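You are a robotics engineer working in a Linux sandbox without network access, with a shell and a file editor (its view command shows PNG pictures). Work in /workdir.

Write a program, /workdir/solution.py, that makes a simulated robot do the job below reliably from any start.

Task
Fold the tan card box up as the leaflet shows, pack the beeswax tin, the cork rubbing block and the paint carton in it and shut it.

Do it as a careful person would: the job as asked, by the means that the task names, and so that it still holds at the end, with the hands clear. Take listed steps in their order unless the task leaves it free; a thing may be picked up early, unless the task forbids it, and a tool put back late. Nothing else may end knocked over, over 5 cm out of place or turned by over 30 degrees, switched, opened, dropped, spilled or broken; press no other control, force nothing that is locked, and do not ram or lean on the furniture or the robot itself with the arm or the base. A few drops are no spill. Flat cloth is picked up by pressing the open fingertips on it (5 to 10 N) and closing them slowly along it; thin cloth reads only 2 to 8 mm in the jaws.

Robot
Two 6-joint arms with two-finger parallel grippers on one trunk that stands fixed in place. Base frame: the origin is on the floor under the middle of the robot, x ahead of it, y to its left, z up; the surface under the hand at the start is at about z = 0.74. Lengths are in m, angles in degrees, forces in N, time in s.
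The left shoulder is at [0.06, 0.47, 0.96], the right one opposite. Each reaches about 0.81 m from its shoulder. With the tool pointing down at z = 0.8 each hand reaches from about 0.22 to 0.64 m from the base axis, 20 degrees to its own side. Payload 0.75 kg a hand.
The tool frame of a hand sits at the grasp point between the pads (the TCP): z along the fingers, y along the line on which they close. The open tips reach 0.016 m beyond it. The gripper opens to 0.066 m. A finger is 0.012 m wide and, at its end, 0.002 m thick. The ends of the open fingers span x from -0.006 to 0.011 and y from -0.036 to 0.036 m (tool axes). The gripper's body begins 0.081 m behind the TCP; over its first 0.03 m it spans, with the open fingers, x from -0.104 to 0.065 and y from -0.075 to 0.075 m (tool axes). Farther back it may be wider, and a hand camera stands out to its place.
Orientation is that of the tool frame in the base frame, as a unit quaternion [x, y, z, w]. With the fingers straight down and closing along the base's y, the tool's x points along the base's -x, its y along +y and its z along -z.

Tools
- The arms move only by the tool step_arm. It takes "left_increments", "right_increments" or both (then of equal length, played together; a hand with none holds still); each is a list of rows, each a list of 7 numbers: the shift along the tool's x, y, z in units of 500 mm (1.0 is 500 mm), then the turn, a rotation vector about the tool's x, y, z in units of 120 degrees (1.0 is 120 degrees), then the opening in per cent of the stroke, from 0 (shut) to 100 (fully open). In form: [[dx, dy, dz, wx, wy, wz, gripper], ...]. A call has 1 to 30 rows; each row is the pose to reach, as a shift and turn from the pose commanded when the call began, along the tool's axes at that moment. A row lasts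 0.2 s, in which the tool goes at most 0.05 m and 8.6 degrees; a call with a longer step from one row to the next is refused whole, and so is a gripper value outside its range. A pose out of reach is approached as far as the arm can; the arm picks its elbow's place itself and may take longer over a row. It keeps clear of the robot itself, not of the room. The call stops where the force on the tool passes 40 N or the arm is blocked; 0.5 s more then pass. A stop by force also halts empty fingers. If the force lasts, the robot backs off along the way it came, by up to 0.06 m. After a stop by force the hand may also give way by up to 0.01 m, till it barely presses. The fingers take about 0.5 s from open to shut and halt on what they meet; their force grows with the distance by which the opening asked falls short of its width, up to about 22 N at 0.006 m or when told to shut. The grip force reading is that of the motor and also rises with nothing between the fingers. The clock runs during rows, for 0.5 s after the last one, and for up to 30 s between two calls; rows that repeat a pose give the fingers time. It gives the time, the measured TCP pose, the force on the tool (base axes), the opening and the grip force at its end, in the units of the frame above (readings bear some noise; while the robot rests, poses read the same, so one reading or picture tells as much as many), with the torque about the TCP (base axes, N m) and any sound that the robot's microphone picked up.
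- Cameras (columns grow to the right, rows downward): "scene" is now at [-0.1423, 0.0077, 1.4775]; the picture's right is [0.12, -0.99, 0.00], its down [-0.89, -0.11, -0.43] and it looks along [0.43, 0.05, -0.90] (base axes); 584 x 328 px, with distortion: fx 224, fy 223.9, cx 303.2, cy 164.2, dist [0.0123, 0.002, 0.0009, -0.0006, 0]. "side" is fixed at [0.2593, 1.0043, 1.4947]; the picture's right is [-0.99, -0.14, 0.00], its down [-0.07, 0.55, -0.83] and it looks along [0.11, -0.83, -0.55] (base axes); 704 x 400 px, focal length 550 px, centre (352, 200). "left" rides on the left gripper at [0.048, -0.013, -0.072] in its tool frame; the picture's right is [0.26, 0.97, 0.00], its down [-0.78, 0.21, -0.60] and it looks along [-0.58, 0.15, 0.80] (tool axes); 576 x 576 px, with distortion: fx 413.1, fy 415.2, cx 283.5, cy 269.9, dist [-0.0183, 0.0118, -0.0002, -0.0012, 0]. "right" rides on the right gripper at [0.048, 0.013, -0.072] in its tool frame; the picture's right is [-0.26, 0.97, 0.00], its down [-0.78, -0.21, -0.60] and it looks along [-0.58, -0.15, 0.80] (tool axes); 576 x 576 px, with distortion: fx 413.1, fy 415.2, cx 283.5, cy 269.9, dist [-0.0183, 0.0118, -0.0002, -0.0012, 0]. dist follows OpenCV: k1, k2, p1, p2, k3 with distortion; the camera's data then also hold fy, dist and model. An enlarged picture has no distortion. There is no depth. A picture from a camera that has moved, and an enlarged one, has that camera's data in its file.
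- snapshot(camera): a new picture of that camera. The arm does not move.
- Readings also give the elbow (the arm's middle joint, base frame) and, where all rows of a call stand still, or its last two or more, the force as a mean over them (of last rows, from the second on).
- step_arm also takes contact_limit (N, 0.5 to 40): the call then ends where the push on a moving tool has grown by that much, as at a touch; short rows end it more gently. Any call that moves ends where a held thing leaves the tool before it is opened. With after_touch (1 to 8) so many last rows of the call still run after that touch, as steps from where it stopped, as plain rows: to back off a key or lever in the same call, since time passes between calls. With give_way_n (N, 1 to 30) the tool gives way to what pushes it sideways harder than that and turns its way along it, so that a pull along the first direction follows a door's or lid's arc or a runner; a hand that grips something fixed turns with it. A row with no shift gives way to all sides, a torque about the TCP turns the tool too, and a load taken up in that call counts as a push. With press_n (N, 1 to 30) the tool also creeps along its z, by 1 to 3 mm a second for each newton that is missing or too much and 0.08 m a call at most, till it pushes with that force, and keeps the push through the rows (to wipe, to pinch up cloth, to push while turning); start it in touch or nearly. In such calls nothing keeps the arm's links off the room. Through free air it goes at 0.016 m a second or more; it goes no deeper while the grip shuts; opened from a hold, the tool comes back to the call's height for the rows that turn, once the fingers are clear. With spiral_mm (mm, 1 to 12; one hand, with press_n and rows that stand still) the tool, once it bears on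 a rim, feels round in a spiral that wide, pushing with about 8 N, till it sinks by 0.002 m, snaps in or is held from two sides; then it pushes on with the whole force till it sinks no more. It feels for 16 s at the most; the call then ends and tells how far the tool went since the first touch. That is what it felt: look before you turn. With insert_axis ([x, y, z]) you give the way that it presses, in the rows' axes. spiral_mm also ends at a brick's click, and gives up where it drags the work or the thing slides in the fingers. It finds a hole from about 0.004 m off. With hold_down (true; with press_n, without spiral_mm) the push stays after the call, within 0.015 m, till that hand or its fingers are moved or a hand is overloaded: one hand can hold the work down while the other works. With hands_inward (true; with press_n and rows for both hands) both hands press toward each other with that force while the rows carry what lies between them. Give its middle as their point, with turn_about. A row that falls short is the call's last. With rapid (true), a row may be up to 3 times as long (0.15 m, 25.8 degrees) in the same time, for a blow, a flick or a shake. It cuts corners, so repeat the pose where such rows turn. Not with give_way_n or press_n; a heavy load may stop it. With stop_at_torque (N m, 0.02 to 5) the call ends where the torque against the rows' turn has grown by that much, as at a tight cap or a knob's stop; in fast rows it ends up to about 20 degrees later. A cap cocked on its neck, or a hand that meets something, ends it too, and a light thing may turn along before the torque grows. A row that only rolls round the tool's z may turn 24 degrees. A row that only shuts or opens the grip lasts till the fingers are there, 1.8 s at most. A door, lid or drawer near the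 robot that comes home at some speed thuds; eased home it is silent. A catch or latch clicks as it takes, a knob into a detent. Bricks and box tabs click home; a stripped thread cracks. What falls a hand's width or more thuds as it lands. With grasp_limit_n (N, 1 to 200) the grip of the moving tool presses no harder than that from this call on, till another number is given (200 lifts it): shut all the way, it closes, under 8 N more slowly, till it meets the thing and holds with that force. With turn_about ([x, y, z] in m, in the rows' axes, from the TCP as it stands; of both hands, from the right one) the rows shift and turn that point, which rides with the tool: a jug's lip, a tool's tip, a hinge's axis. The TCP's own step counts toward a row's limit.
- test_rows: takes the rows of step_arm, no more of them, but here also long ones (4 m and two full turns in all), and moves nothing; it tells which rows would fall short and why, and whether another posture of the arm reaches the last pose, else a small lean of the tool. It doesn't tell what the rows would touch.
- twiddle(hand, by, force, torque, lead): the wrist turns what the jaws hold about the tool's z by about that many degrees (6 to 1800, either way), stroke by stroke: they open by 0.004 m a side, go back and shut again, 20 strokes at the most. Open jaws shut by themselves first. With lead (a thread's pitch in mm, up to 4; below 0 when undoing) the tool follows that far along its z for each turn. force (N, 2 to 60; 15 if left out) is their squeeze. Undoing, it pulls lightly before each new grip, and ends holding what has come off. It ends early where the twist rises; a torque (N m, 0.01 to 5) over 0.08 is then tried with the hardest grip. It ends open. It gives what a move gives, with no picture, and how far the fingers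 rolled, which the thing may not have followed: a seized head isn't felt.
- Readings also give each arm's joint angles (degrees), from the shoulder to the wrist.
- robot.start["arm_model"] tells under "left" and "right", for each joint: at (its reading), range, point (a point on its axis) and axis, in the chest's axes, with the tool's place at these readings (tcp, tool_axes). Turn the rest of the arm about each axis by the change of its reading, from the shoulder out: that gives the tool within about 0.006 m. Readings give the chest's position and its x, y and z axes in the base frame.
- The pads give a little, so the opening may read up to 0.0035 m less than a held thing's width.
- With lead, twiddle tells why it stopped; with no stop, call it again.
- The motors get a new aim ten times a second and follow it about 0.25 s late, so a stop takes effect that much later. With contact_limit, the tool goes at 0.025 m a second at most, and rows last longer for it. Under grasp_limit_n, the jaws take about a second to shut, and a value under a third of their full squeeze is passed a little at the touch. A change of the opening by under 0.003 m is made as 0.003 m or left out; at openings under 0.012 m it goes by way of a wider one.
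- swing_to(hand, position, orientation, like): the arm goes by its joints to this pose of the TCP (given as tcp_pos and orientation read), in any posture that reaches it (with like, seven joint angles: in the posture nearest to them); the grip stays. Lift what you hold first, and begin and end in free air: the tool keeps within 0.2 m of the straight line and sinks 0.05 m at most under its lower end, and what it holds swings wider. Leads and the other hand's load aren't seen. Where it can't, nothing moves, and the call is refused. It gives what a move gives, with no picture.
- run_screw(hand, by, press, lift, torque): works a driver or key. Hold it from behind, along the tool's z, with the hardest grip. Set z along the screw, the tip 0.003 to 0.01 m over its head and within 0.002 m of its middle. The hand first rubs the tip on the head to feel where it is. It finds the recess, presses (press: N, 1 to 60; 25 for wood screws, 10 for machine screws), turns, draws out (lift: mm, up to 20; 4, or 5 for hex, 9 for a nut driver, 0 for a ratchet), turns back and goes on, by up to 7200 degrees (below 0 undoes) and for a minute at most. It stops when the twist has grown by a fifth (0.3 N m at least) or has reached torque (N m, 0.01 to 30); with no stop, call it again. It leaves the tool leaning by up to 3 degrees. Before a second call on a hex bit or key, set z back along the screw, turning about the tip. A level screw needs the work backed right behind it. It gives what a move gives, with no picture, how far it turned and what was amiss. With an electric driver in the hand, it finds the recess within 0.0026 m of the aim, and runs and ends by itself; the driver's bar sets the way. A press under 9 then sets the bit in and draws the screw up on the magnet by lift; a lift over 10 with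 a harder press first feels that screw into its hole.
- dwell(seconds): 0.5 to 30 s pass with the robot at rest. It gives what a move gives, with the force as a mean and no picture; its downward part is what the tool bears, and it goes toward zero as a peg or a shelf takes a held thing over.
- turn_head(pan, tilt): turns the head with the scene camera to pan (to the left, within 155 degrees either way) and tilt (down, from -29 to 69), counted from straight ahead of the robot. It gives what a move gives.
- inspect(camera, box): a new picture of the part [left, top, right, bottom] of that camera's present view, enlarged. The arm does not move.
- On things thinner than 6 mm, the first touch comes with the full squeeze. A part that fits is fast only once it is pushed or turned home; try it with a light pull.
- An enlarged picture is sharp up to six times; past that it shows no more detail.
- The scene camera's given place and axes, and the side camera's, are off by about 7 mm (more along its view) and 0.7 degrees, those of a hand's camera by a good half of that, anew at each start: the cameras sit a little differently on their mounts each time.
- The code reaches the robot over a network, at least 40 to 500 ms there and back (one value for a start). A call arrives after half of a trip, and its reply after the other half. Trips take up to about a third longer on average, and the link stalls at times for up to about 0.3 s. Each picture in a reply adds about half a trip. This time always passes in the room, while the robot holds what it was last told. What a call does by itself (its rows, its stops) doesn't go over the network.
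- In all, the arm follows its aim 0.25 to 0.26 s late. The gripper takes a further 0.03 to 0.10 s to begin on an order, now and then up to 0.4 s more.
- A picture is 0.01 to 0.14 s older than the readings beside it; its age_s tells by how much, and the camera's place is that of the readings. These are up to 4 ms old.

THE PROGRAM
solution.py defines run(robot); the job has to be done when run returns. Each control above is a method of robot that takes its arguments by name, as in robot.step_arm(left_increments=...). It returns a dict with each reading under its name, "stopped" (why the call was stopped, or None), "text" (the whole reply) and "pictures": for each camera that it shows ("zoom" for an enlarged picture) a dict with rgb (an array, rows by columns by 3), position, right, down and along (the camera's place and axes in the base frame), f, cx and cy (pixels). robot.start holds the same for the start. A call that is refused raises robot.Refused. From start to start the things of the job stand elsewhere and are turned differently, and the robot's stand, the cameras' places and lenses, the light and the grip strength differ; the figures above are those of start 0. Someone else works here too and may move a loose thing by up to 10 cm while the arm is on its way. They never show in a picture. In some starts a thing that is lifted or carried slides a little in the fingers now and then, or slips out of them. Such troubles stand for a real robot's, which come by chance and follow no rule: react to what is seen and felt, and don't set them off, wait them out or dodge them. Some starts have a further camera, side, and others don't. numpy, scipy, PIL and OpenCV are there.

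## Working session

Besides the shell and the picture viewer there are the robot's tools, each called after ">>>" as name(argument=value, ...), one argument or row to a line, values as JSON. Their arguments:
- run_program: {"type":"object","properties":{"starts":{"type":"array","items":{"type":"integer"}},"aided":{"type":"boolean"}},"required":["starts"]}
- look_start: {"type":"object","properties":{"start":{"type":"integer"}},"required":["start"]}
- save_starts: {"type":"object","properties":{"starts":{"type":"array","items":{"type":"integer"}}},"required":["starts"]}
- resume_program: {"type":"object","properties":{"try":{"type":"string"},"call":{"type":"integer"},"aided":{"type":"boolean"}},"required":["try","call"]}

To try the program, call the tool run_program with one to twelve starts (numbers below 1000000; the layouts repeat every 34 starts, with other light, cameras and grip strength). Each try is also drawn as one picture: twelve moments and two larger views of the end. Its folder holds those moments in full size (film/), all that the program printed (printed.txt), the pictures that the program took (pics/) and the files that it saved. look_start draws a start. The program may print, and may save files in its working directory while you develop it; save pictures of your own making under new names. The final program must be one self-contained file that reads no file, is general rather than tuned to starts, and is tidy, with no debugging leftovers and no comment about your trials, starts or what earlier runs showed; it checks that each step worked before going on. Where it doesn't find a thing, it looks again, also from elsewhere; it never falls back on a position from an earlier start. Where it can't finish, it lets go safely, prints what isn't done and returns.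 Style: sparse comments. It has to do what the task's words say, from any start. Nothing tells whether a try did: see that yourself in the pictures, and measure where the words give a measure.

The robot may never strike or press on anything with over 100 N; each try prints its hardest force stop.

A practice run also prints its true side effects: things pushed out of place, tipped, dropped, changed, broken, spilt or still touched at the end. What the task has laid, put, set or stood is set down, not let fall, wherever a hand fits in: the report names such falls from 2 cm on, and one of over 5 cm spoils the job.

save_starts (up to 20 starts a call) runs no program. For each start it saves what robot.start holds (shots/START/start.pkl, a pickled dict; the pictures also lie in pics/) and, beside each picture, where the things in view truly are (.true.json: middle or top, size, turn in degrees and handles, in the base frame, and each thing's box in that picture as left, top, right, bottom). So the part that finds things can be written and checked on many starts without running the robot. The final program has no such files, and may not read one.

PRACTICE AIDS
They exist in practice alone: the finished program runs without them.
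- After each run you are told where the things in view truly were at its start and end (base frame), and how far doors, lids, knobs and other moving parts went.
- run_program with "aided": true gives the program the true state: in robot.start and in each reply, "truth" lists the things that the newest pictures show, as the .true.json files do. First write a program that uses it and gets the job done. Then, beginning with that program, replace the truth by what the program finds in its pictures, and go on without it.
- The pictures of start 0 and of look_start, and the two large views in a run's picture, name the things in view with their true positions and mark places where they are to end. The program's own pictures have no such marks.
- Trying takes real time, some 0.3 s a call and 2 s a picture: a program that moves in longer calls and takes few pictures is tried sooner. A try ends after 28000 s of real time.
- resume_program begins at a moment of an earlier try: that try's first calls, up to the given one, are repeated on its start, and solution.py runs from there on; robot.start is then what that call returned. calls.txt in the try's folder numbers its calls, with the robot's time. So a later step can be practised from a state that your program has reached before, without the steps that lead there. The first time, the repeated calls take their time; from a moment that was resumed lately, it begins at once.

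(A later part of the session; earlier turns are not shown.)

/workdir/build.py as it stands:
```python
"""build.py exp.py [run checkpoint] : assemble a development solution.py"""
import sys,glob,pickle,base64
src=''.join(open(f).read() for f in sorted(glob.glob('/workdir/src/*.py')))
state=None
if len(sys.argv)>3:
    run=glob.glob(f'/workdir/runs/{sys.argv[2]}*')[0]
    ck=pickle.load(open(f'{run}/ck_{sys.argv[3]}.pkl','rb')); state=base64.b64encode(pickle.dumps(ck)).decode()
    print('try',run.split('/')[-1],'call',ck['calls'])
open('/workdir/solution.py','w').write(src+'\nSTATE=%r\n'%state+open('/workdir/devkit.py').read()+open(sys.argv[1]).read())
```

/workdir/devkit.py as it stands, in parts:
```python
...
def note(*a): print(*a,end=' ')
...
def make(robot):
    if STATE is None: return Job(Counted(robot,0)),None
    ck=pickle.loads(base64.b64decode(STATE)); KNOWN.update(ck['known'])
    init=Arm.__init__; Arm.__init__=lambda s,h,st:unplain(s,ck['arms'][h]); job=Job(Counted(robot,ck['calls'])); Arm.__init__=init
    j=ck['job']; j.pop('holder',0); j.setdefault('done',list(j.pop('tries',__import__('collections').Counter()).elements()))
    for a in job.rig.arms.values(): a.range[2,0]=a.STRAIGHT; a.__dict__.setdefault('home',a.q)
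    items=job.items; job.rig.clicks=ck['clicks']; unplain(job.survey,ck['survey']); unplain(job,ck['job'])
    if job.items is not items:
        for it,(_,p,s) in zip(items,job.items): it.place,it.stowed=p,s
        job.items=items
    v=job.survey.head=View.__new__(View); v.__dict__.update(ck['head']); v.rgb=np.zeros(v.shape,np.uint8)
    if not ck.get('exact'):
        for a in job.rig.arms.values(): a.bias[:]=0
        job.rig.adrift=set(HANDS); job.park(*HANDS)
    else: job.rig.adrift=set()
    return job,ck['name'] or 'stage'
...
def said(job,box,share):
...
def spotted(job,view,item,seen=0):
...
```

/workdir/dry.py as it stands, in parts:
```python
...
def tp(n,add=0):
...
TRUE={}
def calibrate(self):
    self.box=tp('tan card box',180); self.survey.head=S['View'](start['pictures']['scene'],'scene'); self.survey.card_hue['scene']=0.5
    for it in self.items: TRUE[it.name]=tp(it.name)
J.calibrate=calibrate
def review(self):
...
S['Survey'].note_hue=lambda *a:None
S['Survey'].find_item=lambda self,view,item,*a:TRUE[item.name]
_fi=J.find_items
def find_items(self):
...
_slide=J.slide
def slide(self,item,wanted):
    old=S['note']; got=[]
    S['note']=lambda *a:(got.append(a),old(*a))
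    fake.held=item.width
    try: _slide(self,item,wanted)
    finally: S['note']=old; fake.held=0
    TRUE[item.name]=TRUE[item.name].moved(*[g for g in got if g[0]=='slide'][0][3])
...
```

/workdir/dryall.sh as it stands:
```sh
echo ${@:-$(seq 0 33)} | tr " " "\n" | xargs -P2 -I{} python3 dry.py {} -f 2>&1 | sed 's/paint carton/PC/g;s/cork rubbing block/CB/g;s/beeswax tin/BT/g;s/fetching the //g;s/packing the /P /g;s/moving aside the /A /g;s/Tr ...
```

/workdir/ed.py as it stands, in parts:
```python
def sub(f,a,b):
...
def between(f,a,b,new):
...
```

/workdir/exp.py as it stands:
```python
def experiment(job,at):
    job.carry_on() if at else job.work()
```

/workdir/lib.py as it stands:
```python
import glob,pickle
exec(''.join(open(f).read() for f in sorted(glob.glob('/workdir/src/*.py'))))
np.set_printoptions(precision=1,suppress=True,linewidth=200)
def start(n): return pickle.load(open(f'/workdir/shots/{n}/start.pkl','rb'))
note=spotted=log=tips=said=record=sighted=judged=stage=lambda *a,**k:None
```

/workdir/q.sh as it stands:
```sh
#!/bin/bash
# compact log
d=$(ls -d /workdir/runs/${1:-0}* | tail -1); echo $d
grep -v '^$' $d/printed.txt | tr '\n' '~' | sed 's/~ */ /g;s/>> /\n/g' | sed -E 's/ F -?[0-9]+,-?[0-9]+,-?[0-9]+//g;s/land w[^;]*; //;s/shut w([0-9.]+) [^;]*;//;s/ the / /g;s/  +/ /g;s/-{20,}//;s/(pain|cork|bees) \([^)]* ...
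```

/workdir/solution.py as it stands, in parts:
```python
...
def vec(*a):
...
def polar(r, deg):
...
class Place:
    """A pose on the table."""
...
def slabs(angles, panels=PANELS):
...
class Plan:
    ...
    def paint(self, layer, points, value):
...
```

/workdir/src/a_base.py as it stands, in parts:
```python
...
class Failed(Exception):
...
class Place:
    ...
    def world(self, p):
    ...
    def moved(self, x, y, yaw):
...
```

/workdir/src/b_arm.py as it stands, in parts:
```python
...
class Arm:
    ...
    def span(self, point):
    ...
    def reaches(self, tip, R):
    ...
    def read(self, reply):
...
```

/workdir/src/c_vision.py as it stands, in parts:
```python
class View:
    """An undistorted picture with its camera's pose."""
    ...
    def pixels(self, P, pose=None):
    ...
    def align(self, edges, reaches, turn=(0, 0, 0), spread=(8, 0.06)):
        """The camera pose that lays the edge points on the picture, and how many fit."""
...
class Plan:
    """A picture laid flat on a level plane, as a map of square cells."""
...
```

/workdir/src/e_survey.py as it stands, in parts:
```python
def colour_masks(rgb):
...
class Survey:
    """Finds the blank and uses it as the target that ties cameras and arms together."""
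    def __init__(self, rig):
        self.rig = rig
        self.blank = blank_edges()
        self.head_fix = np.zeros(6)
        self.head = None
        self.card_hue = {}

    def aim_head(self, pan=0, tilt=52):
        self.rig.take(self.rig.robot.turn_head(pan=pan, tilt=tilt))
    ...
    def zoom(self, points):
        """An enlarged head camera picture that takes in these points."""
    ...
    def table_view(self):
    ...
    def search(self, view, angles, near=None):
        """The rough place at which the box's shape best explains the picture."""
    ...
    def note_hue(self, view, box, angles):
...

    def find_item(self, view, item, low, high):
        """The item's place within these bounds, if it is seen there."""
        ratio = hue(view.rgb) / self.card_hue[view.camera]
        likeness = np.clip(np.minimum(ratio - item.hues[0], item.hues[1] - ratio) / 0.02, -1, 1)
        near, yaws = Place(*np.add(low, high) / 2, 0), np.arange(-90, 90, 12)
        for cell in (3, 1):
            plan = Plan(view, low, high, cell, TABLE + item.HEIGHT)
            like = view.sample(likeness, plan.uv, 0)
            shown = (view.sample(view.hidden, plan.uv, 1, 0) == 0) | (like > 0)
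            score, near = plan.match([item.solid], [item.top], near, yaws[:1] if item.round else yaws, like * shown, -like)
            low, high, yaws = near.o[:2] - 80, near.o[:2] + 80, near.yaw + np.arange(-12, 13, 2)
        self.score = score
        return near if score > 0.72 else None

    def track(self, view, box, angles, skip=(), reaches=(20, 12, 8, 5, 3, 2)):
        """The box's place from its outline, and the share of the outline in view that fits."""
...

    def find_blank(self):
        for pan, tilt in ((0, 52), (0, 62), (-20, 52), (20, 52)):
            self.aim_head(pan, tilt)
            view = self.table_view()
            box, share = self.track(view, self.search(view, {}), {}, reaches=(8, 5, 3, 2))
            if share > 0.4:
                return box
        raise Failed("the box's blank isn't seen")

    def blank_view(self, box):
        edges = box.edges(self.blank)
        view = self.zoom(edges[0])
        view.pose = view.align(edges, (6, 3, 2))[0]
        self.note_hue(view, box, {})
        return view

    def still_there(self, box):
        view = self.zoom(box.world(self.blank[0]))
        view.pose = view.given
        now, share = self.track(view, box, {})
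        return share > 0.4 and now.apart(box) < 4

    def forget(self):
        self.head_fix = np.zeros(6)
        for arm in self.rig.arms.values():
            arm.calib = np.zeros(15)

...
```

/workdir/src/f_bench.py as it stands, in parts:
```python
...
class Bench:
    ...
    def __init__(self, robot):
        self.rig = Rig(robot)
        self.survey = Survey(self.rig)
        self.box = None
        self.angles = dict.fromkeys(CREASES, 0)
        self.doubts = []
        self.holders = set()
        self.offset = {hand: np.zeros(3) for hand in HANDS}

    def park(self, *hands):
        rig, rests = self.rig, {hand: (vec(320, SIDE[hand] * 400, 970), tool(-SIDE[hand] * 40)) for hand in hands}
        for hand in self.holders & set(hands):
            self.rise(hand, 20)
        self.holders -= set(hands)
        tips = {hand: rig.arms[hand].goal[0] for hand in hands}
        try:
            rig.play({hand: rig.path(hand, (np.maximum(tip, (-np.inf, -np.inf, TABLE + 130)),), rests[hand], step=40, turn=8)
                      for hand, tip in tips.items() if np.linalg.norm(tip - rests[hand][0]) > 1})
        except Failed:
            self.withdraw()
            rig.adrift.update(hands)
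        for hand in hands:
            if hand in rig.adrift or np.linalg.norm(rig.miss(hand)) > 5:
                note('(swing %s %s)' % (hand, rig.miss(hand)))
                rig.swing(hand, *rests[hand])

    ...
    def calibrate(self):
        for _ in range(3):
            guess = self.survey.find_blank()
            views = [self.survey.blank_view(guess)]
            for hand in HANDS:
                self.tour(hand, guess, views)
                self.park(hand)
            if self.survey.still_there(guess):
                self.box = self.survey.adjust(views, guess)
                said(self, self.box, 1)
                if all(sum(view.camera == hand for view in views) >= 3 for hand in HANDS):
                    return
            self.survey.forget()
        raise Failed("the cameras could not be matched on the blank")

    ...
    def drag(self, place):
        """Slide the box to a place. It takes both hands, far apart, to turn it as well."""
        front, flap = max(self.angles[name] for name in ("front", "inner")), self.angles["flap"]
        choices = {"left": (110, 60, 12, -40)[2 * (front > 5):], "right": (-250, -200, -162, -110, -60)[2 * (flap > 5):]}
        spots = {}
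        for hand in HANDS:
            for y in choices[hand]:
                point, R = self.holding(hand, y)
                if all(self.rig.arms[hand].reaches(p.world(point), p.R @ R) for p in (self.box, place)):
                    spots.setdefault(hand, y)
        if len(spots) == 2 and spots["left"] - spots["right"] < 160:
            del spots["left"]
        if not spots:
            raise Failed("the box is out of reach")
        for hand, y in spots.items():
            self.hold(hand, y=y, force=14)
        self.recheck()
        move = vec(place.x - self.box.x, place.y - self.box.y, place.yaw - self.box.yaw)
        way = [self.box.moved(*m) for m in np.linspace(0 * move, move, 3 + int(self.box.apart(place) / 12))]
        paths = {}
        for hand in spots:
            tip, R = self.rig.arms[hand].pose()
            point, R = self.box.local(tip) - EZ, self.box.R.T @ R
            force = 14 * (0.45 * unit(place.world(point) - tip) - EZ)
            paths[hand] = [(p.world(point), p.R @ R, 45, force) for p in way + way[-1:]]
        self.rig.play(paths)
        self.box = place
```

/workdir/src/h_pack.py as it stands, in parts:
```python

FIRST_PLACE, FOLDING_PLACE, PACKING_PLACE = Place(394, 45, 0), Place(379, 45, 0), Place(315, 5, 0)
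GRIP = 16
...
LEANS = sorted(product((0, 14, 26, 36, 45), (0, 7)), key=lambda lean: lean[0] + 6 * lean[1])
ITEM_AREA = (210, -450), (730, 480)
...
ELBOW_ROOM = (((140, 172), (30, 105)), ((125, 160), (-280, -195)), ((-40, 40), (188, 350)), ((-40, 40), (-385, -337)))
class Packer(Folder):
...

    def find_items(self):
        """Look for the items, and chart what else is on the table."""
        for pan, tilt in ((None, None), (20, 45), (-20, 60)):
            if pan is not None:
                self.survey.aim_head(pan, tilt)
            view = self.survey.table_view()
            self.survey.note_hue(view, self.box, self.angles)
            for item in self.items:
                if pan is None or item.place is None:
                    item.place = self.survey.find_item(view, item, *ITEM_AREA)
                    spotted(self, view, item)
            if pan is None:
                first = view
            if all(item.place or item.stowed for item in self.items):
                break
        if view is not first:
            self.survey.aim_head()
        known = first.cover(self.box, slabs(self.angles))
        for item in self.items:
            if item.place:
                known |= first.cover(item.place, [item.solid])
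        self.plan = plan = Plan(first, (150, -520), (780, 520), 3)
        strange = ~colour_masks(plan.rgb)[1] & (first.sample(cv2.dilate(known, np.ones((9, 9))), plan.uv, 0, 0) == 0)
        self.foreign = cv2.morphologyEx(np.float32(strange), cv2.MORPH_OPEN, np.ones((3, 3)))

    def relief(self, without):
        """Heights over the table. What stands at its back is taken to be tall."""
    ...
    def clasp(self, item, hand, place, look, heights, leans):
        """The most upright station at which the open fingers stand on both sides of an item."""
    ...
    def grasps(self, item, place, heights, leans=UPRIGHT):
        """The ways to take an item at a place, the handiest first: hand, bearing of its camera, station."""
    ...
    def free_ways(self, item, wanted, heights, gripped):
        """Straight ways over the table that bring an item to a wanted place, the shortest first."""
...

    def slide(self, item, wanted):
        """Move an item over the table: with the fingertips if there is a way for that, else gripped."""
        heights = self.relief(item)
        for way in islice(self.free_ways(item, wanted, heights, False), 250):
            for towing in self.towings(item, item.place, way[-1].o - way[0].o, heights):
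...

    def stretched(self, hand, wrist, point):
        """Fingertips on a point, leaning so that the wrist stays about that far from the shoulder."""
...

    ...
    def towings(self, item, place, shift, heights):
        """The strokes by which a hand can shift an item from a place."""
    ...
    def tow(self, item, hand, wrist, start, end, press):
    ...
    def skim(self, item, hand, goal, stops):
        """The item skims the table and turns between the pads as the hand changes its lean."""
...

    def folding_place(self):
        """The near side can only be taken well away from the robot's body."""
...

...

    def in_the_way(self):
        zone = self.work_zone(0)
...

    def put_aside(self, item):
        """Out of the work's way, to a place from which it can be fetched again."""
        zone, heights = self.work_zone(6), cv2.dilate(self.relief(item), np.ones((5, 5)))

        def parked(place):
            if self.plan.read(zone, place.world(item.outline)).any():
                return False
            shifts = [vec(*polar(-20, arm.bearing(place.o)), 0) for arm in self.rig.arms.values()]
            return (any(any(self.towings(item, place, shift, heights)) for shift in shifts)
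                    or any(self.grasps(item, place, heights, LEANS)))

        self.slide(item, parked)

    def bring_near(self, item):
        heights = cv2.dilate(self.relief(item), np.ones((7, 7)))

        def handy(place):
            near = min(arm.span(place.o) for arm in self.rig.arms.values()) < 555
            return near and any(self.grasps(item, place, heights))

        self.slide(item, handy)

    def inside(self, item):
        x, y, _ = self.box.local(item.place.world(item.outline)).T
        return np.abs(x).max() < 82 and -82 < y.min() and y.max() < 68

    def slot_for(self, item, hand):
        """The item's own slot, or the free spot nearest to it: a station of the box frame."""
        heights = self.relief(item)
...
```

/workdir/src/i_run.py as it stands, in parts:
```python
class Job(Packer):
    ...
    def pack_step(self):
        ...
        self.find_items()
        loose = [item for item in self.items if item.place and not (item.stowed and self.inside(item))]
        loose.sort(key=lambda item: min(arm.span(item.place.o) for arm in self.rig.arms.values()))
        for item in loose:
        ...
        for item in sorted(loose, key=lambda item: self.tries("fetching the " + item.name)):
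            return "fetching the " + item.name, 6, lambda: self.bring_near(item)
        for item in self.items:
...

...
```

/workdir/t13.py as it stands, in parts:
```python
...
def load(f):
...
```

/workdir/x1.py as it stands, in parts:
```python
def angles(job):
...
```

```bash
cd /workdir; python3 - <<'E'
from ed import *
e='src/e_survey.py'
between(e,"    def find_blank(self):","    def forget(self):",'''    def find_blank(self):
        for pan, tilt in ((0, 52), (0, 62), (-20, 52), (20, 52)):
            self.aim_head(pan, tilt)
            view = self.table_view()
            box = self.track(view, self.search(view, {}), {}, reaches=(8, 5, 3, 2))[0]
            view = self.blank_view(box)
            if view:
                self.note_hue(view, box, {})
                return box, view
        raise Failed("the box's blank isn't seen")

    def blank_view(self, box):
        """An enlarged picture whose pose is fitted to the blank, if the blank lies there."""
        edges = box.edges(self.blank)
        view = self.zoom(edges[0])
        view.pose, count = view.align(edges, (8, 5, 3, 2))
        note(count)
        return view if count > 0.45 * len(edges[0]) else None

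    def still_there(self, box, before):
        now, points = self.blank_view(box), box.world(self.blank[0])
        return bool(now) and np.abs(now.pixels(points) - before.pixels(points)).mean() < 1.5

''')
b='src/f_bench.py'
sub(b,"""            guess = self.survey.find_blank()
            views = [self.survey.blank_view(guess)]
""","""            guess, *views = self.survey.find_blank()
""")
sub(b,"self.survey.still_there(guess)","self.survey.still_there(guess, views[0])")
E
cat ed.py; sed -n 1,5p src/e_survey.py; ls shots | wc -l; ls shots | tr '\n' ' '
```

```text
def sub(f,a,b):
    f='/workdir/'+f; s=open(f).read(); assert s.count(a)==1,(f,a,s.count(a)); open(f,'w').write(s.replace(a,b))
def between(f,a,b,new):
    f='/workdir/'+f; s=open(f).read(); i=s.index(a); j=s.index(b,i) if b else len(s); open(f,'w').write(s[:i]+new+s[j:])

def colour_masks(rgb):
    r, g, b = np.moveaxis(rgb.astype(np.float32) + 1, -1, 0)
    return (r > 1.3 * b) & (r > 1.03 * g) & (r < 1.55 * g) & (r > 45), (g > 1.15 * r) & (b > r * 0.95)

34
0 1 10 11 12 13 14 15 16 17 18 19 2 20 21 22 23 24 25 26 27 28 29 3 30 31 32 33 4 5 6 7 8 9 
```

```bash
cd /workdir; python3 - <<'E'
from ed import *
e='src/e_survey.py'
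sub(e,"""        self.card_hue = {}
""","""        self.card_hue = {}
        self.table = None
""")
sub(e,"""    def find_item(self, view, item, low, high):""",'''    def note_table(self, view):
        plan = Plan(view, (150, -660), (760, 560), 5)
        seen = cv2.morphologyEx(np.uint8(colour_masks(plan.rgb)[1]), cv2.MORPH_OPEN, np.ones((4, 4)))
        self.table = cv2.convexHull(np.float32(plan.points[seen > 0][:, :2]))

    def on_table(self, point, margin):
        return cv2.pointPolygonTest(self.table, (float(point[0]), float(point[1])), True) > margin

    def find_item(self, view, item, low, high):''')
sub(e,"""            view = self.table_view()
            box = self.track(view, self.search(view, {}), {}, reaches=(8, 5, 3, 2))[0]
            view = self.blank_view(box)
            if view:
""","""            wide = self.table_view()
            box = self.track(wide, self.search(wide, {}), {}, reaches=(8, 5, 3, 2))[0]
            view = self.blank_view(box)
            if view:
                self.note_table(wide)
""")
b='src/f_bench.py'
sub(b,"""                if all(self.rig.arms[hand].reaches(p.world(point), p.R @ R) for p in (self.box, place)):
""","""                if all(self.rig.arms[hand].reaches(p.world(point), p.R @ R) and self.survey.on_table(p.world(point), 30)
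                       for p in (self.box, place)):
""")
h='src/h_pack.py'
sub(h,"""                if pan is None or item.place is None:
                    item.place = self.survey.find_item(view, item, *ITEM_AREA)
                    spotted(self, view, item)
""","""                if pan is None or item.place is None:
                    self.look_for(view, item)
                    spotted(self, view, item)
""")
sub(h,"""    def find_items(self):""",'''    def look_for(self, view, item):
        """Near where it should be, and only then on the whole table."""
        middle, reach = (self.box, 170) if item.stowed else (item.place, 150) if item.place else (self.box, 350)
        item.place = self.survey.find_item(view, item, *np.clip([middle.o[:2] - reach, middle.o[:2] + reach], *ITEM_AREA))
        if not (item.place or item.stowed):
            item.place = self.survey.find_item(view, item, *ITEM_AREA)

    def find_items(self):''')
E
python3 - <<'E'
import os
os.chdir('/workdir')
exec(open('lib.py').read())
import json
for n in range(34):
    st=start(n); v=View(st['pictures']['scene'],'scene'); sv=Survey(None); sv.note_table(v)
    T={}
    for f in glob.glob(f'/workdir/shots/{n}/**/*.true.json',recursive=True):
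        d=json.load(open(f)); d=d if isinstance(d,list) else d.get('things') or d.get('truth') or list(d.values())[0]
        T.update({t['name']:t for t in d})
    ys=[y for y in range(-660,0,5) if sv.on_table((400,y),0)]
    c=T['tan card box']
    print(n,'edge',min(ys),'box',c['centre'][:2],round(c['yaw']%360-180),[(k[:2],*[round(x*1000) for x in T[k]['centre'][:2]]) for k in('paint carton','cork rubbing block','beeswax tin')])
E
```

```text
0 edge -265 box [0.313, -0.031] 2 [('pa', 464, 262), ('co', 568, -62), ('be', 497, 124)]
1 edge -345 box [0.332, 0.065] 9 [('pa', 568, 260), ('co', 545, 17), ('be', 569, -133)]
2 edge -345 box [0.374, -0.095] 7 [('pa', 486, 200), ('co', 596, 57), ('be', 590, -138)]
3 edge -455 box [0.35, -0.019] -14 [('pa', 561, 52), ('co', 588, -96), ('be', 542, -214)]
4 edge -335 box [0.326, 0.027] 5 [('pa', 542, 131), ('co', 519, 7), ('be', 567, -113)]
5 edge -300 box [0.342, -0.011] -6 [('pa', 620, 201), ('co', 564, 86), ('be', 539, -107)]
6 edge -340 box [0.344, -0.067] 26 [('pa', 515, 228), ('co', 553, 127), ('be', 553, -118)]
7 edge -440 box [0.382, -0.002] 1 [('pa', 589, 57), ('co', 614, -112), ('be', 594, -267)]
8 edge -200 box [0.347, -0.032] -10 [('pa', 442, 273), ('co', 562, 132), ('be', 538, -17)]
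9 edge -345 box [0.294, 0.06] 13 [('pa', 467, 292), ('co', 576, 127), ('be', 588, -172)]
10 edge -290 box [0.315, -0.008] 14 [('pa', 581, 12), ('co', 493, 173), ('be', 619, 262)]
11 edge -390 box [0.389, -0.073] -32 [('pa', 509, 170), ('co', 613, 153), ('be', 550, -260)]
12 edge -400 box [0.353, -0.076] 12 [('pa', 567, 122), ('co', 568, 1), ('be', 578, -116)]
13 edge -295 box [0.312, 0.097] 8 [('pa', 453, 323), ('co', 536, 8), ('be', 608, 234)]
14 edge -335 box [0.358, -0.071] 9 [('pa', 476, 194), ('co', 551, 103), ('be', 586, -57)]
15 edge -350 box [0.373, 0.022] 10 [('pa', 548, 64), ('co', 475, 252), ('be', 556, -92)]
16 edge -440 box [0.336, -0.095] 1 [('pa', 579, 116), ('co', 530, -120), ('be', 524, -339)]
17 edge -325 box [0.343, 0.082] -14 [('pa', 572, 252), ('co', 527, -24), ('be', 568, 99)]
18 edge -390 box [0.349, 0.051] 2 [('pa', 546, 95), ('co', 534, -255), ('be', 538, -79)]
19 edge -440 box [0.331, -0.159] 19 [('pa', 521, 67), ('co', 577, -80), ('be', 581, -205)]
20 edge -385 box [0.348, -0.057] -14 [('pa', 520, 179), ('co', 550, -195), ('be', 594, 24)]
21 edge -290 box [0.292, 0.075] -18 [('pa', 561, 159), ('co', 503, -181), ('be', 550, 284)]
22 edge -340 box [0.283, -0.014] 16 [('pa', 581, 123), ('co', 509, -7), ('be', 549, -135)]
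23 edge -395 box [0.345, 0.07] 1 [('pa', 565, 154), ('co', 548, -41), ('be', 532, -180)]
24 edge -395 box [0.375, 0.025] -7 [('pa', 587, 87), ('co', 601, -93), ('be', 552, -259)]
25 edge -470 box [0.342, -0.149] -19 [('pa', 481, 129), ('co', 605, -132), ('be', 562, 25)]
26 edge -335 box [0.313, 0.027] 12 [('pa', 562, 135), ('co', 505, 21), ('be', 568, -140)]
27 edge -225 box [0.338, -0.063] -6 [('pa', 430, 197), ('co', 538, 134), ('be', 558, -153)]
28 edge -430 box [0.288, -0.052] -12 [('pa', 565, 83), ('co', 513, -14), ('be', 502, -180)]
29 edge -390 box [0.339, -0.152] 23 [('pa', 438, 110), ('co', 564, -119), ('be', 589, -223)]
30 edge -335 box [0.323, -0.046] 27 [('pa', 452, 258), ('co', 514, 98), ('be', 526, -13)]
31 edge -280 box [0.351, 0.149] 13 [('pa', 588, 281), ('co', 577, 173), ('be', 555, -131)]
32 edge -335 box [0.325, -0.054] -24 [('pa', 597, 177), ('co', 589, 40), ('be', 533, -142)]
33 edge -280 box [0.365, -0.023] 11 [('pa', 554, 177), ('co', 646, 108), ('be', 573, -66)]
```

```bash
cd /workdir; python3 - <<'E'
exec(open('lib.py').read())
import json
ims=[]
for n in range(34):
    st=start(n); v=View(st['pictures']['scene'],'scene')
    T={}
    for f in glob.glob(f'/workdir/shots/{n}/**/*.true.json',recursive=True):
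        d=json.load(open(f)); d=d if isinstance(d,list) else d.get('things') or d.get('truth') or list(d.values())[0]
        T.update({t['name']:t for t in d})
    print(n,[(k[:9],*[round(x*1000) for x in t['centre'][:2]]) for k,t in T.items() if k.startswith(('pin rest','leaf','brass'))][:3],end=' | ')
    if n in (0,5,8,10,13,21,27,31,33):
        p=Plan(v,(150,-660),(760,560),2.6); im=np.ascontiguousarray(p.rgb[::-1,::-1,::-1]); c=int((560+300)/2.6); im[::4,c]=255; cv2.putText(im,str(n),(5,15),0,0.6,(0,255,255)); ims.append(im)
cv2.imwrite('m.png',np.vstack([np.hstack(ims[i:i+3]) for i in (0,3,6)]))
E
```

```text
0 [] | 1 [] | 2 [] | 3 [] | 4 [] | 5 [] | 6 [] | 7 [] | 8 [] | 9 [] | 10 [] | 11 [] | 12 [] | 13 [] | 14 [] | 15 [] | 16 [] | 17 [] | 18 [] | 19 [] | 20 [] | 21 [] | 22 [] | 23 [] | 24 [] | 25 [] | 26 [] | 27 [] | 28 [] | 29 [] | 30 [] | 31 [] | 32 [] | 33 [] | 
```

View /workdir/m.png

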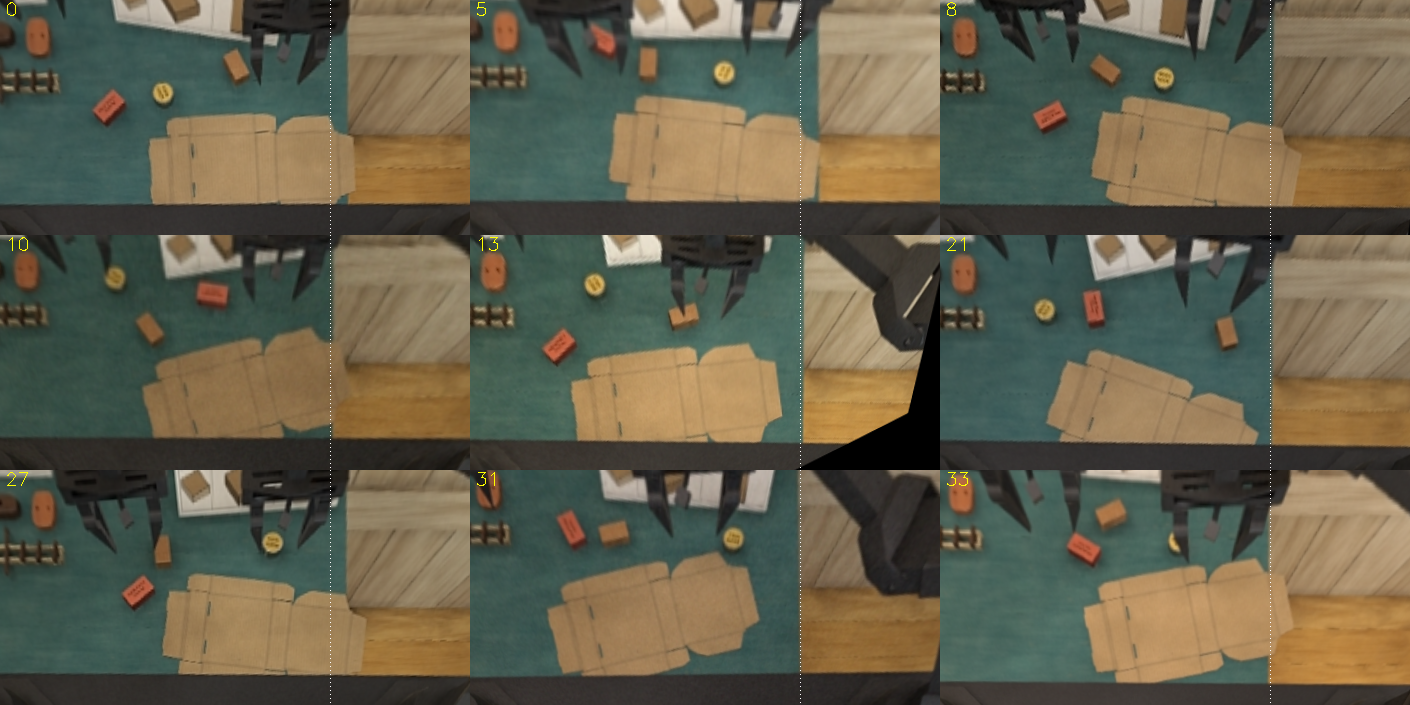

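```bash
cd /workdir; python3 - <<'E'
from ed import *
e='src/e_survey.py'
sub(e,"""        self.table = None
""","")
between(e,"    def note_table(self, view):","    def find_item(",'''    def table_end(self):
        """How far the table goes to the right."""
        plan = Plan(self.table_view(), (200, -660), (700, 0), 3)
        seen = cv2.morphologyEx(np.uint8(colour_masks(plan.rgb)[1]), cv2.MORPH_OPEN, np.ones((6, 6)))
        return plan.points[seen > 0][:, 1].min(initial=-280)

''')
sub(e,"""                self.note_table(wide)
""","")
b='src/f_bench.py'
sub(b,"self.survey.on_table(p.world(point), 30)","p.world(point)[1] > self.table_end + 30")
sub(b,"""        self.box = None
""","""        self.box = self.table_end = None
""")
sub(b,"""                said(self, self.box, 1)
""","""                self.table_end = self.survey.table_end()
                said(self, self.box, 1)
                note('end', self.table_end)
""")
h='src/h_pack.py'
sub(h,"FIRST_PLACE, FOLDING_PLACE, PACKING_PLACE = Place(394, 45, 0), Place(379, 45, 0), Place(315, 5, 0)","PACKING_PLACE = Place(315, 5, 0)")
between(h,"    def folding_place(self):","    def in_the_way(",'''    def folding_place(self, first=None):
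        """The flap must lie on the table, and at first the near side must lie well away from the robot's body."""
        first = self.angles["near side"] < 50 if first is None else first
        return Place(394 if first else 379, max(45, self.table_end + 365), 0)

    def work_zone(self, margin):
        zone = np.zeros(self.foreign.shape, np.float32)
        for flat, now in zip(slabs({}), slabs(self.angles)):
            self.plan.paint(zone, np.vstack([self.folding_place().world(flat), self.box.world(now)]), 1)
        zone = cv2.dilate(zone, np.ones((3, 3)))
        for xs, ys in ELBOW_ROOM:
            self.plan.paint(zone, self.folding_place(False).world(list(product(xs, ys, (0,)))), 1)
        return cv2.dilate(zone, np.ones((2 * margin // 3 + 1,) * 2))

''')
sub('devkit.py',"    v=job.survey.head=","    if job.table_end is None: job.table_end=-345\n    v=job.survey.head=")
E
cat > t2.py <<'E'
import sys,pickle,numpy as np,os,glob,base64,json,time
os.system('python3 build.py exp.py %s %s'%tuple(sys.argv[1:3]))
S={'__name__':'sol'}; exec(compile(open('solution.py').read(),'solution.py','exec'),S); globals().update({k:v for k,v in S.items() if k!='__name__'})
run_=glob.glob('runs/%s*'%sys.argv[1])[0]
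class R: start=pickle.load(open('shots/4/start.pkl','rb')); Refused=Exception
job,_=make(R)
f=sorted(x for x in glob.glob(run_+'/view*.pkl') if pickle.load(open(x,'rb'))['tag']=='items' and int(x[-7:-4])>=int(sys.argv[2]))[0]
d=pickle.load(open(f,'rb')); p,Rm=d['pose']
v=View(dict(f=d['f'][0],fy=d['f'][1],cx=d['c'][0],cy=d['c'][1],rgb=cv2.imdecode(d['jpg'],1),position=p/1000,right=Rm[:,0],down=Rm[:,1],along=Rm[:,2]),'scene')
job.survey.table_view=lambda:v; S['spotted']=lambda *a:None
job.find_items(); print([str(i.place) for i in job.items])
E
cat t2.py - > t3.py <<'E'
it=job.items[1]; H=job.relief(it)
im=cv2.resize(np.ascontiguousarray(np.hstack([job.plan.rgb[::-1,::-1,::-1],np.repeat(np.uint8(np.clip(H*3,0,255))[::-1,::-1,None],3,2)])),None,fx=2,fy=2); cv2.imwrite('m.png',im)
for a in range(0,360,10):
    t=list(job.towings(it,it.place,vec(*polar(40,a),0),H))
    if t: print(a,[(x[0],x[1]) for x in t])
print([g[:2] for g in job.grasps(it,it.place,H,LEANS)])
E
python3 t3.py 090_start1024 500
```

```text
try 090_start1024 call 500
['(362,36,-2.0)', '(576,3,-92.0)', '(286,9,-102.0)']
0 [('left', 560), ('left', 505), ('right', 560), ('right', 505)]
10 [('right', 560), ('right', 505)]
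20 [('right', 560), ('right', 505)]
30 [('right', 560), ('right', 505)]
40 [('right', 560), ('right', 505)]
50 [('right', 560), ('right', 505)]
60 [('right', 560), ('right', 505)]
70 [('right', 560), ('right', 505)]
80 [('right', 560), ('right', 505)]
170 [('left', 560), ('left', 505)]
180 [('left', 560), ('left', 505), ('right', 560), ('right', 505)]
280 [('left', 560), ('left', 505)]
290 [('left', 560), ('left', 505)]
300 [('left', 560), ('left', 505)]
310 [('left', 560), ('left', 505)]
320 [('left', 560), ('left', 505)]
330 [('left', 560), ('left', 505)]
340 [('left', 560), ('left', 505)]
350 [('left', 560), ('left', 505)]
[]
```

View /workdir/m.png

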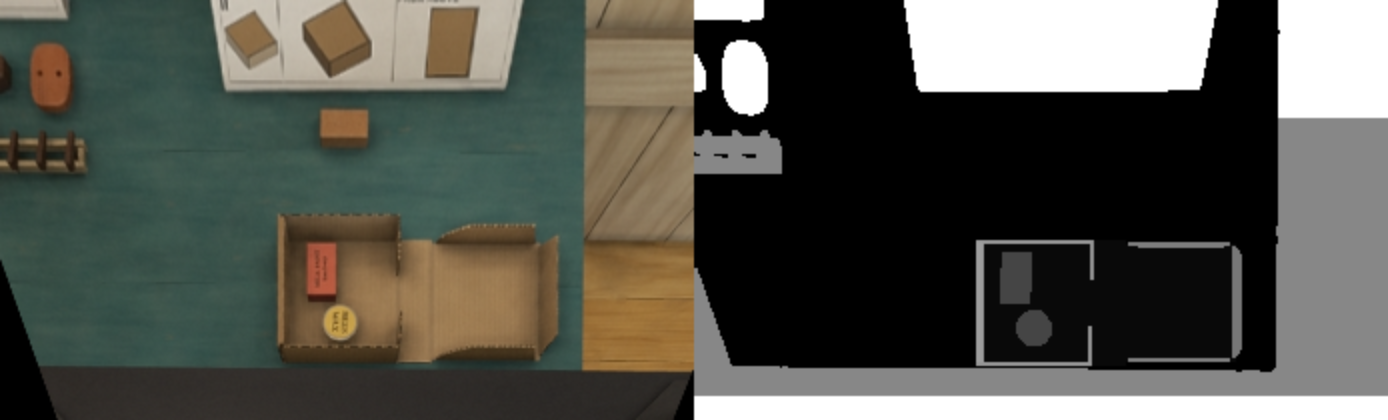

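```bash
cd /workdir; python3 - <<'E'
from ed import *
h='src/h_pack.py'
between(h,"    def slide(self, item, wanted):","    def stretched(",'''    def slide(self, item, *wishes):
        """Move an item over the table: with the fingertips if there is a way for that, else gripped."""
        heights = self.relief(item)
        grasps = list(self.grasps(item, item.place, heights, LEANS))
        for wanted in wishes:
            for way in islice(self.free_ways(item, wanted, heights, False), 250):
                for towing in self.towings(item, item.place, way[-1].o - way[0].o, heights):
                    note('slide', item.name, towing[0], self.last_move, towing[1])
                    return self.tow(item, *towing)
            for way in islice(self.free_ways(item, wanted, heights, True), 300 if grasps else 0):
                for hand, look, goal in grasps:
                    stops = [self.clasp(item, hand, p, look + p.yaw - item.place.yaw, heights, LEANS) for p in way]
                    if all(stops):
                        note('slide', item.name, hand, self.last_move, [np.degrees(np.arccos(-s[1][2, 2])).round().item() for s in (goal, stops[-1])], goal[2])
                        return self.skim(item, hand, goal, stops)
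        raise Failed("there is no free way for the %s" % item.name)

''')
between(h,"    def put_aside(self, item):","    def inside(",'''    def put_aside(self, item):
        """Out of the work's way, to a place from which it can be fetched again."""
        zone, heights = self.work_zone(6), cv2.dilate(self.relief(item), np.ones((5, 5)))

        def parked(place, margin):
            if self.plan.read(zone, place.world(item.outline)).any():
                return False
            place, shifts = place.moved(margin, 0, 0), [vec(*polar(20, way), 0) for way in (180, 145, 215)]
            return (any(any(self.towings(item, place, shift, heights)) for shift in shifts)
                    or any(self.grasps(item, place, heights, LEANS)))

        self.slide(item, lambda place: parked(place, 14), lambda place: parked(place, 4))

    def distance(self, place):
        return min(arm.span(place.o) for arm in self.rig.arms.values())

    def bring_near(self, item):
        """To where a hand can take it from above, or else a part of the way."""
        heights = cv2.dilate(self.relief(item), np.ones((7, 7)))

        def nearer(place, by):
            free = not self.plan.read(heights, place.world(item.outline)).any()
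            return free and self.distance(place) < self.distance(item.place) - by

        self.slide(item, lambda place: self.distance(place) < 555 and any(self.grasps(item, place, heights)),
                   lambda place: nearer(place, 35), lambda place: nearer(place, 12))

''')
r='src/i_run.py'
sub(r,"loose.sort(key=lambda item: min(arm.span(item.place.o) for arm in self.rig.arms.values()))","loose.sort(key=lambda item: self.distance(item.place))")
sub(r,'"fetching the " + item.name, 6','"fetching the " + item.name, 8')
d='dry.py'
sub(d,"def slide(self,item,wanted):","RNG=np.random.default_rng(int(os.environ.get('SEED',0))*100+int(N)); NOISE=float(os.environ.get('SEED',0))>0\ndef slide(self,item,*wanted):")
sub(d,"_slide(self,item,wanted)","_slide(self,item,*wanted)")
sub(d,"[0][3])\n","[0][3]).moved(*(RNG.normal(size=3)*(5,5,8)*NOISE))\n")
sub(d,"    for it in self.items: TRUE[it.name]=tp(it.name)\n","    for it in self.items: TRUE[it.name]=tp(it.name).moved(*(RNG.normal(size=3)*(4,4,2)*NOISE))\n    self.table_end={0:-345,5:-345,27:-345,8:-300,10:-300,13:-300,21:-300,31:-300,33:-300}.get(int(N),-345)\n")
sub(d,"S['Survey'].find_item=lambda self,view,item,*a:TRUE[item.name]","S['Survey'].find_item=lambda self,view,item,*a:TRUE[item.name]\n_note=S['note']; S['note']=lambda *a:None if str(a[0]).startswith('(swing') else _note(*a)")
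E
python3 build.py exp.py; time SEED=1 bash dryall.sh 2>&1 | sed 's/| P [A-Z]* . \[[^]]*\] /+/g'
```

```text
0 A PC l (16,24,0) 560 | A CB r (16,0,0) 560 | A BT l (88,0,0) 560 +| BT l (-72,32,0) 560 +| CB r (-96,-64,0) 560 +| E
1 A CB r (40,8,0) 560 +| BT r (-56,-32,0) 560 +| CB l (-72,192,0) 560 +| E
2 A PC l (48,16,0) 560 +| BT r (-64,-40,0) 560 +| CB l (-96,72,0) 560 +| E
3 A PC l (24,0,0) 560 | A BT r (40,0,0) 560 +| CB r (-72,-56,0) 560 +| PC l (-104,80,0) 560 +| E
5 A CB l (32,0,0) 560 | A BT r (16,-16,0) 560 | BT r (-40,-40,0) 505 +| PC l (-56,32,0) 505 +| CB l (-80,72,0) 505 +| E
4 A PC l (-32,144,0) 505 | A CB r (64,0,-50) [37,45] 56 +| BT r (-56,-48,0) 505 +| CB l (-104,96,0) 560 +| E
7 P BT r [-44. 0.] | CB r (-88,-64,0) 560 +| PC l (-88,88,0) 560 +| E
6 A PC l (16,16,0) 560 | A CB l (32,-160,0) 505 +| BT r (-40,-40,0) 505 +| CB r (-32,-224,0) 505 +| E
8 A PC l (16,40,0) 560 | A CB l (40,0,0) 560 | A BT r (40,-16,0) 560 +| CB l (-64,40,0) 560 +| BT r (-88,-80,0) 560 +| E
9 A CB l (16,0,0) 560 +| BT r (-40,-32,0) 560 +| CB l (-56,48,0) 560 +| E
10 A CB l (104,16,0) 560 | BT l (-40,16,0) 560 +| CB l (-48,16,0) 505 +| PC l (-104,96,0) 560 +| E
12 A PC l (48,0,0) 560 | A CB r (16,16,0) 560 | BT r (-64,-32,0) 560 +| PC l (-96,40,0) 560 +| CB l (-40,192,0) 560 +| E
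11 A PC l (48,40,0) 560 | A BT r (0,-16,0) [14,14] 66 ++| CB l (-72,40,0) 560 +| E
14 A PC l (48,48,0) 560 | A CB l (48,0,0) 560 +| CB l (-88,48,0) 560 +| BT r (-88,-72,0) 560 +| E
13 A PC l (16,0,0) 560 | A CB l (56,0,0) 560 +| BT l (-48,16,0) 505 +| CB l (-104,96,0) [45,0] 62 +| E
16 A PC l (32,0,0) 560 | A CB r (40,16,0) 560 | BT r (-16,0,0) [26,26] 66 +| CB r (-56,-40,0) 505 +| PC l (-72,64,0) 560 +| E
15 A PC l (24,136,0) [36,36] 64 | A CB l (-8,24,0) 560 | A CB l (16,0,0) 560 | A BT r (8,-8,0) 505 +| PC l (-32,0,0) [36,0] 64 +| BT r (-56,-48,0) 505 +| E
17 A CB r (56,16,0) 560 | A BT l (16,0,0) 505 +| BT l (-80,40,0) 505 +| CB l (-120,112,0) [45,0] 62 +| E
19 A PC l (72,0,0) 560 | A PC l (8,0,0) 560 +| CB r (-80,-48,0) 560 +| PC l (-96,48,0) 560 +| E
18 A PC l (48,0,0) 560 | A CB r (0,-32,0) [0,0] 62 | A BT r (32,0,0) 560 | A BT r (8,0,0) 560 +| BT r (-72,-64,0) 505 +| PC l (-88,48,0) 560 +| E
20 A PC l (16,48,0) 560 | A CB r (40,0,0) 560 | PC l (-16,-8,0) 560 +| CB r (-40,-16,0) [26,0] 62 +| BT l (-104,88,0) 560 +| E
21 A PC l (40,0,0) 505 | A CB r (96,0,0) 560 +| CB r (-40,-24,0) 505 +| PC l (-64,32,0) 505 +| E
23 A PC l (16,16,0) 560 | A CB l (40,-16,0) 560 | A BT r (48,0,0) 505 | PC l (-40,16,0) 560 +| BT r (-40,-24,0) 505 +| CB r (-104,-64,0) 560 +| E
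22 A PC l (16,0,0) 505 | A CB r (72,0,0) 560 | A BT r (16,16,0) 505 | BT r (-56,-32,0) 560 +| PC l (-72,40,0) 505 +| CB r (-120,-80,0) [36,0] 62 +| E
24 A PC l (16,0,0) 560 | A BT r (0,-16,0) 560 +| CB r (-88,-56,0) 560 +| PC l (-96,72,0) 560 +| E
25 A PC l (128,0,0) 560 | A PC l (16,0,0) 560 | A BT l (16,0,0) 560 | CB r (-64,-56,0) 560 +| PC l (-80,56,0) 560 +| BT l (-96,96,0) 560 +| E
26 A PC l (24,32,0) 560 | A CB l (64,0,0) 560 | BT r (-48,-24,0) 560 +| PC l (-56,24,0) 560 +| CB l (-40,176,0) 560 +| E
27 A PC l (48,96,0) 560 | A CB l (64,0,0) 505 | A BT r (16,0,0) 505 +| BT r (-40,-24,0) 505 +| CB l (-88,16,0) 505 +| E
29 A PC l (152,0,0) 505 +| CB r (-48,-40,0) 505 +| PC l (-72,56,0) 505 +| E
30 A PC l (24,32,0) 560 | A CB l (-224,176,0) 505 | A BT r (40,-80,0) [26,45] 66 ++| BT r (-72,-32,0) [45,14] 66 +| E
31 A BT r (24,0,0) 560 +| CB l (-32,24,0) 505 +| BT r (-56,-40,0) 560 +| E
32 A BT r (24,32,0) 560 | BT r (-48,-32,0) 560 +| PC l (-48,32,0) 560 +| CB l (-88,88,0) 560 +| E
33 A PC l (32,32,0) 560 +| BT r (-72,-56,0) 505 +| CB l (-136,32,0) 560 +| E
28 A PC l (24,0,0) 505 | A CB NOWAY CB | A CB NOWAY CB | A CB NOWAY CB | A CB NOWAY CB | A CB NOWAY CB | A BT r (64,40,0) [14,45] 66 | BT r (-40,-40,0) [45,26] 66 +| CB r (-56,-80,0) 560 +| PC
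real	6m15.040s
user	8m25.830s
sys	0m2.095s
```

```bash
cd /workdir; ./q.sh 076_start28 220 | head -12; python3 vm.py 1 900 shots/28/pics/*scene.png
```

```text
/workdir/runs/076_start28
208 121 109 196 145 127 151 108 83 154 124 125 [1.0, 1.0, 1.0, 0.9, 1.0, 1.0, 1.0, 1.0, 1.0, 1.0, 1.0, 1.0, 1.0] [reloc err [0. 3.3 0.2] 1.00] #32 
moving aside PC slide PC left (32, 0, 0) 560 pressed m -1,0,0 w16 dragged m 2,5,0 w16 = (288,-49,-11.8) #45 
moving aside CB slide CB left (24, 240, 0) [37.0, 0.0] 56 cork (510,-9,8.0) 0.87 e[-3. 5.] gripped g15 m 2,-2,4 w39 skimmed m -1,-5,1 w40 = (288,-49,-11.8) #61 
moving aside BT slide BT right (56, 56, 0) [14.0, 45.0] 66.0 bees (506,-176,-102.0) 1.00 e[4. 4.] gripped g15 m -1,0,-1 w52 {right hand out of reach, approached as far as arm can: row 15 (row 15: arm can't take that pose
moving box to fold it Trouble in moving box to fold it: stopped in row 13 (right hand): force on tool passed its limit at 40 N (the readin = (345,3,-7.0) #95 
moving box to fold it Trouble in moving box to fold it: stopped in row 3 (right hand): force on tool passed its limit at 41 N (the reading = (347,0,-7.3) #109 
moving box to fold it Trouble in moving box to fold it: stopped in row 3 (right hand): force on tool passed its limit at 40 N (the reading = (347,-3,-7.8) #123 
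lifting near side {left hand out of reach, approached as far as arm can: row 4 (row 4: arm would meet robot's body; short by 0.01 m and 0.0 degrees)} (short 0.01) sight 144 [-0.9 -3. -1. ] {left hand out of reach, approa
moving box to fold it Trouble in moving box to fold it: stopped in row 3 (right hand): force on tool passed its limit at 41 N (the reading = (346,-6,-8.3) #154 
moving box to fold it Trouble in moving box to fold it: stopped in row 3 (right hand): force on tool passed its limit at 42 N (the reading = (347,-7,-8.1) #168 
moving box to fold it Trouble in moving box to fold it: stopped in row 4 (right hand): force on tool passed its limit at 40 N (the reading = (354,-1,-7.3) #185 
```

View /workdir/m.png

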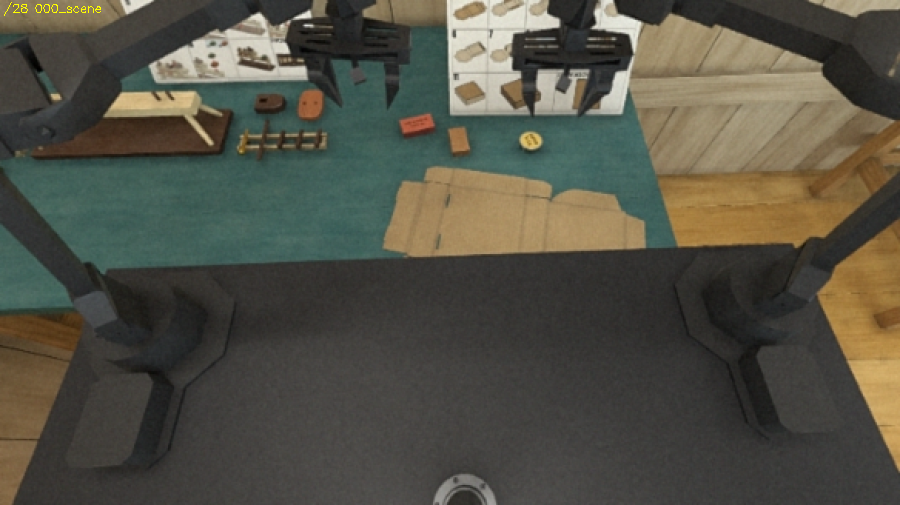

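```bash
cd /workdir; sed -i 's/np.linalg.norm(rig.miss(hand)) > 5:/np.linalg.norm(rig.miss(hand)) > 8:/' src/f_bench.py; python3 build.py exp.py 090_start1024 500
```

```text
try 090_start1024 call 500
```

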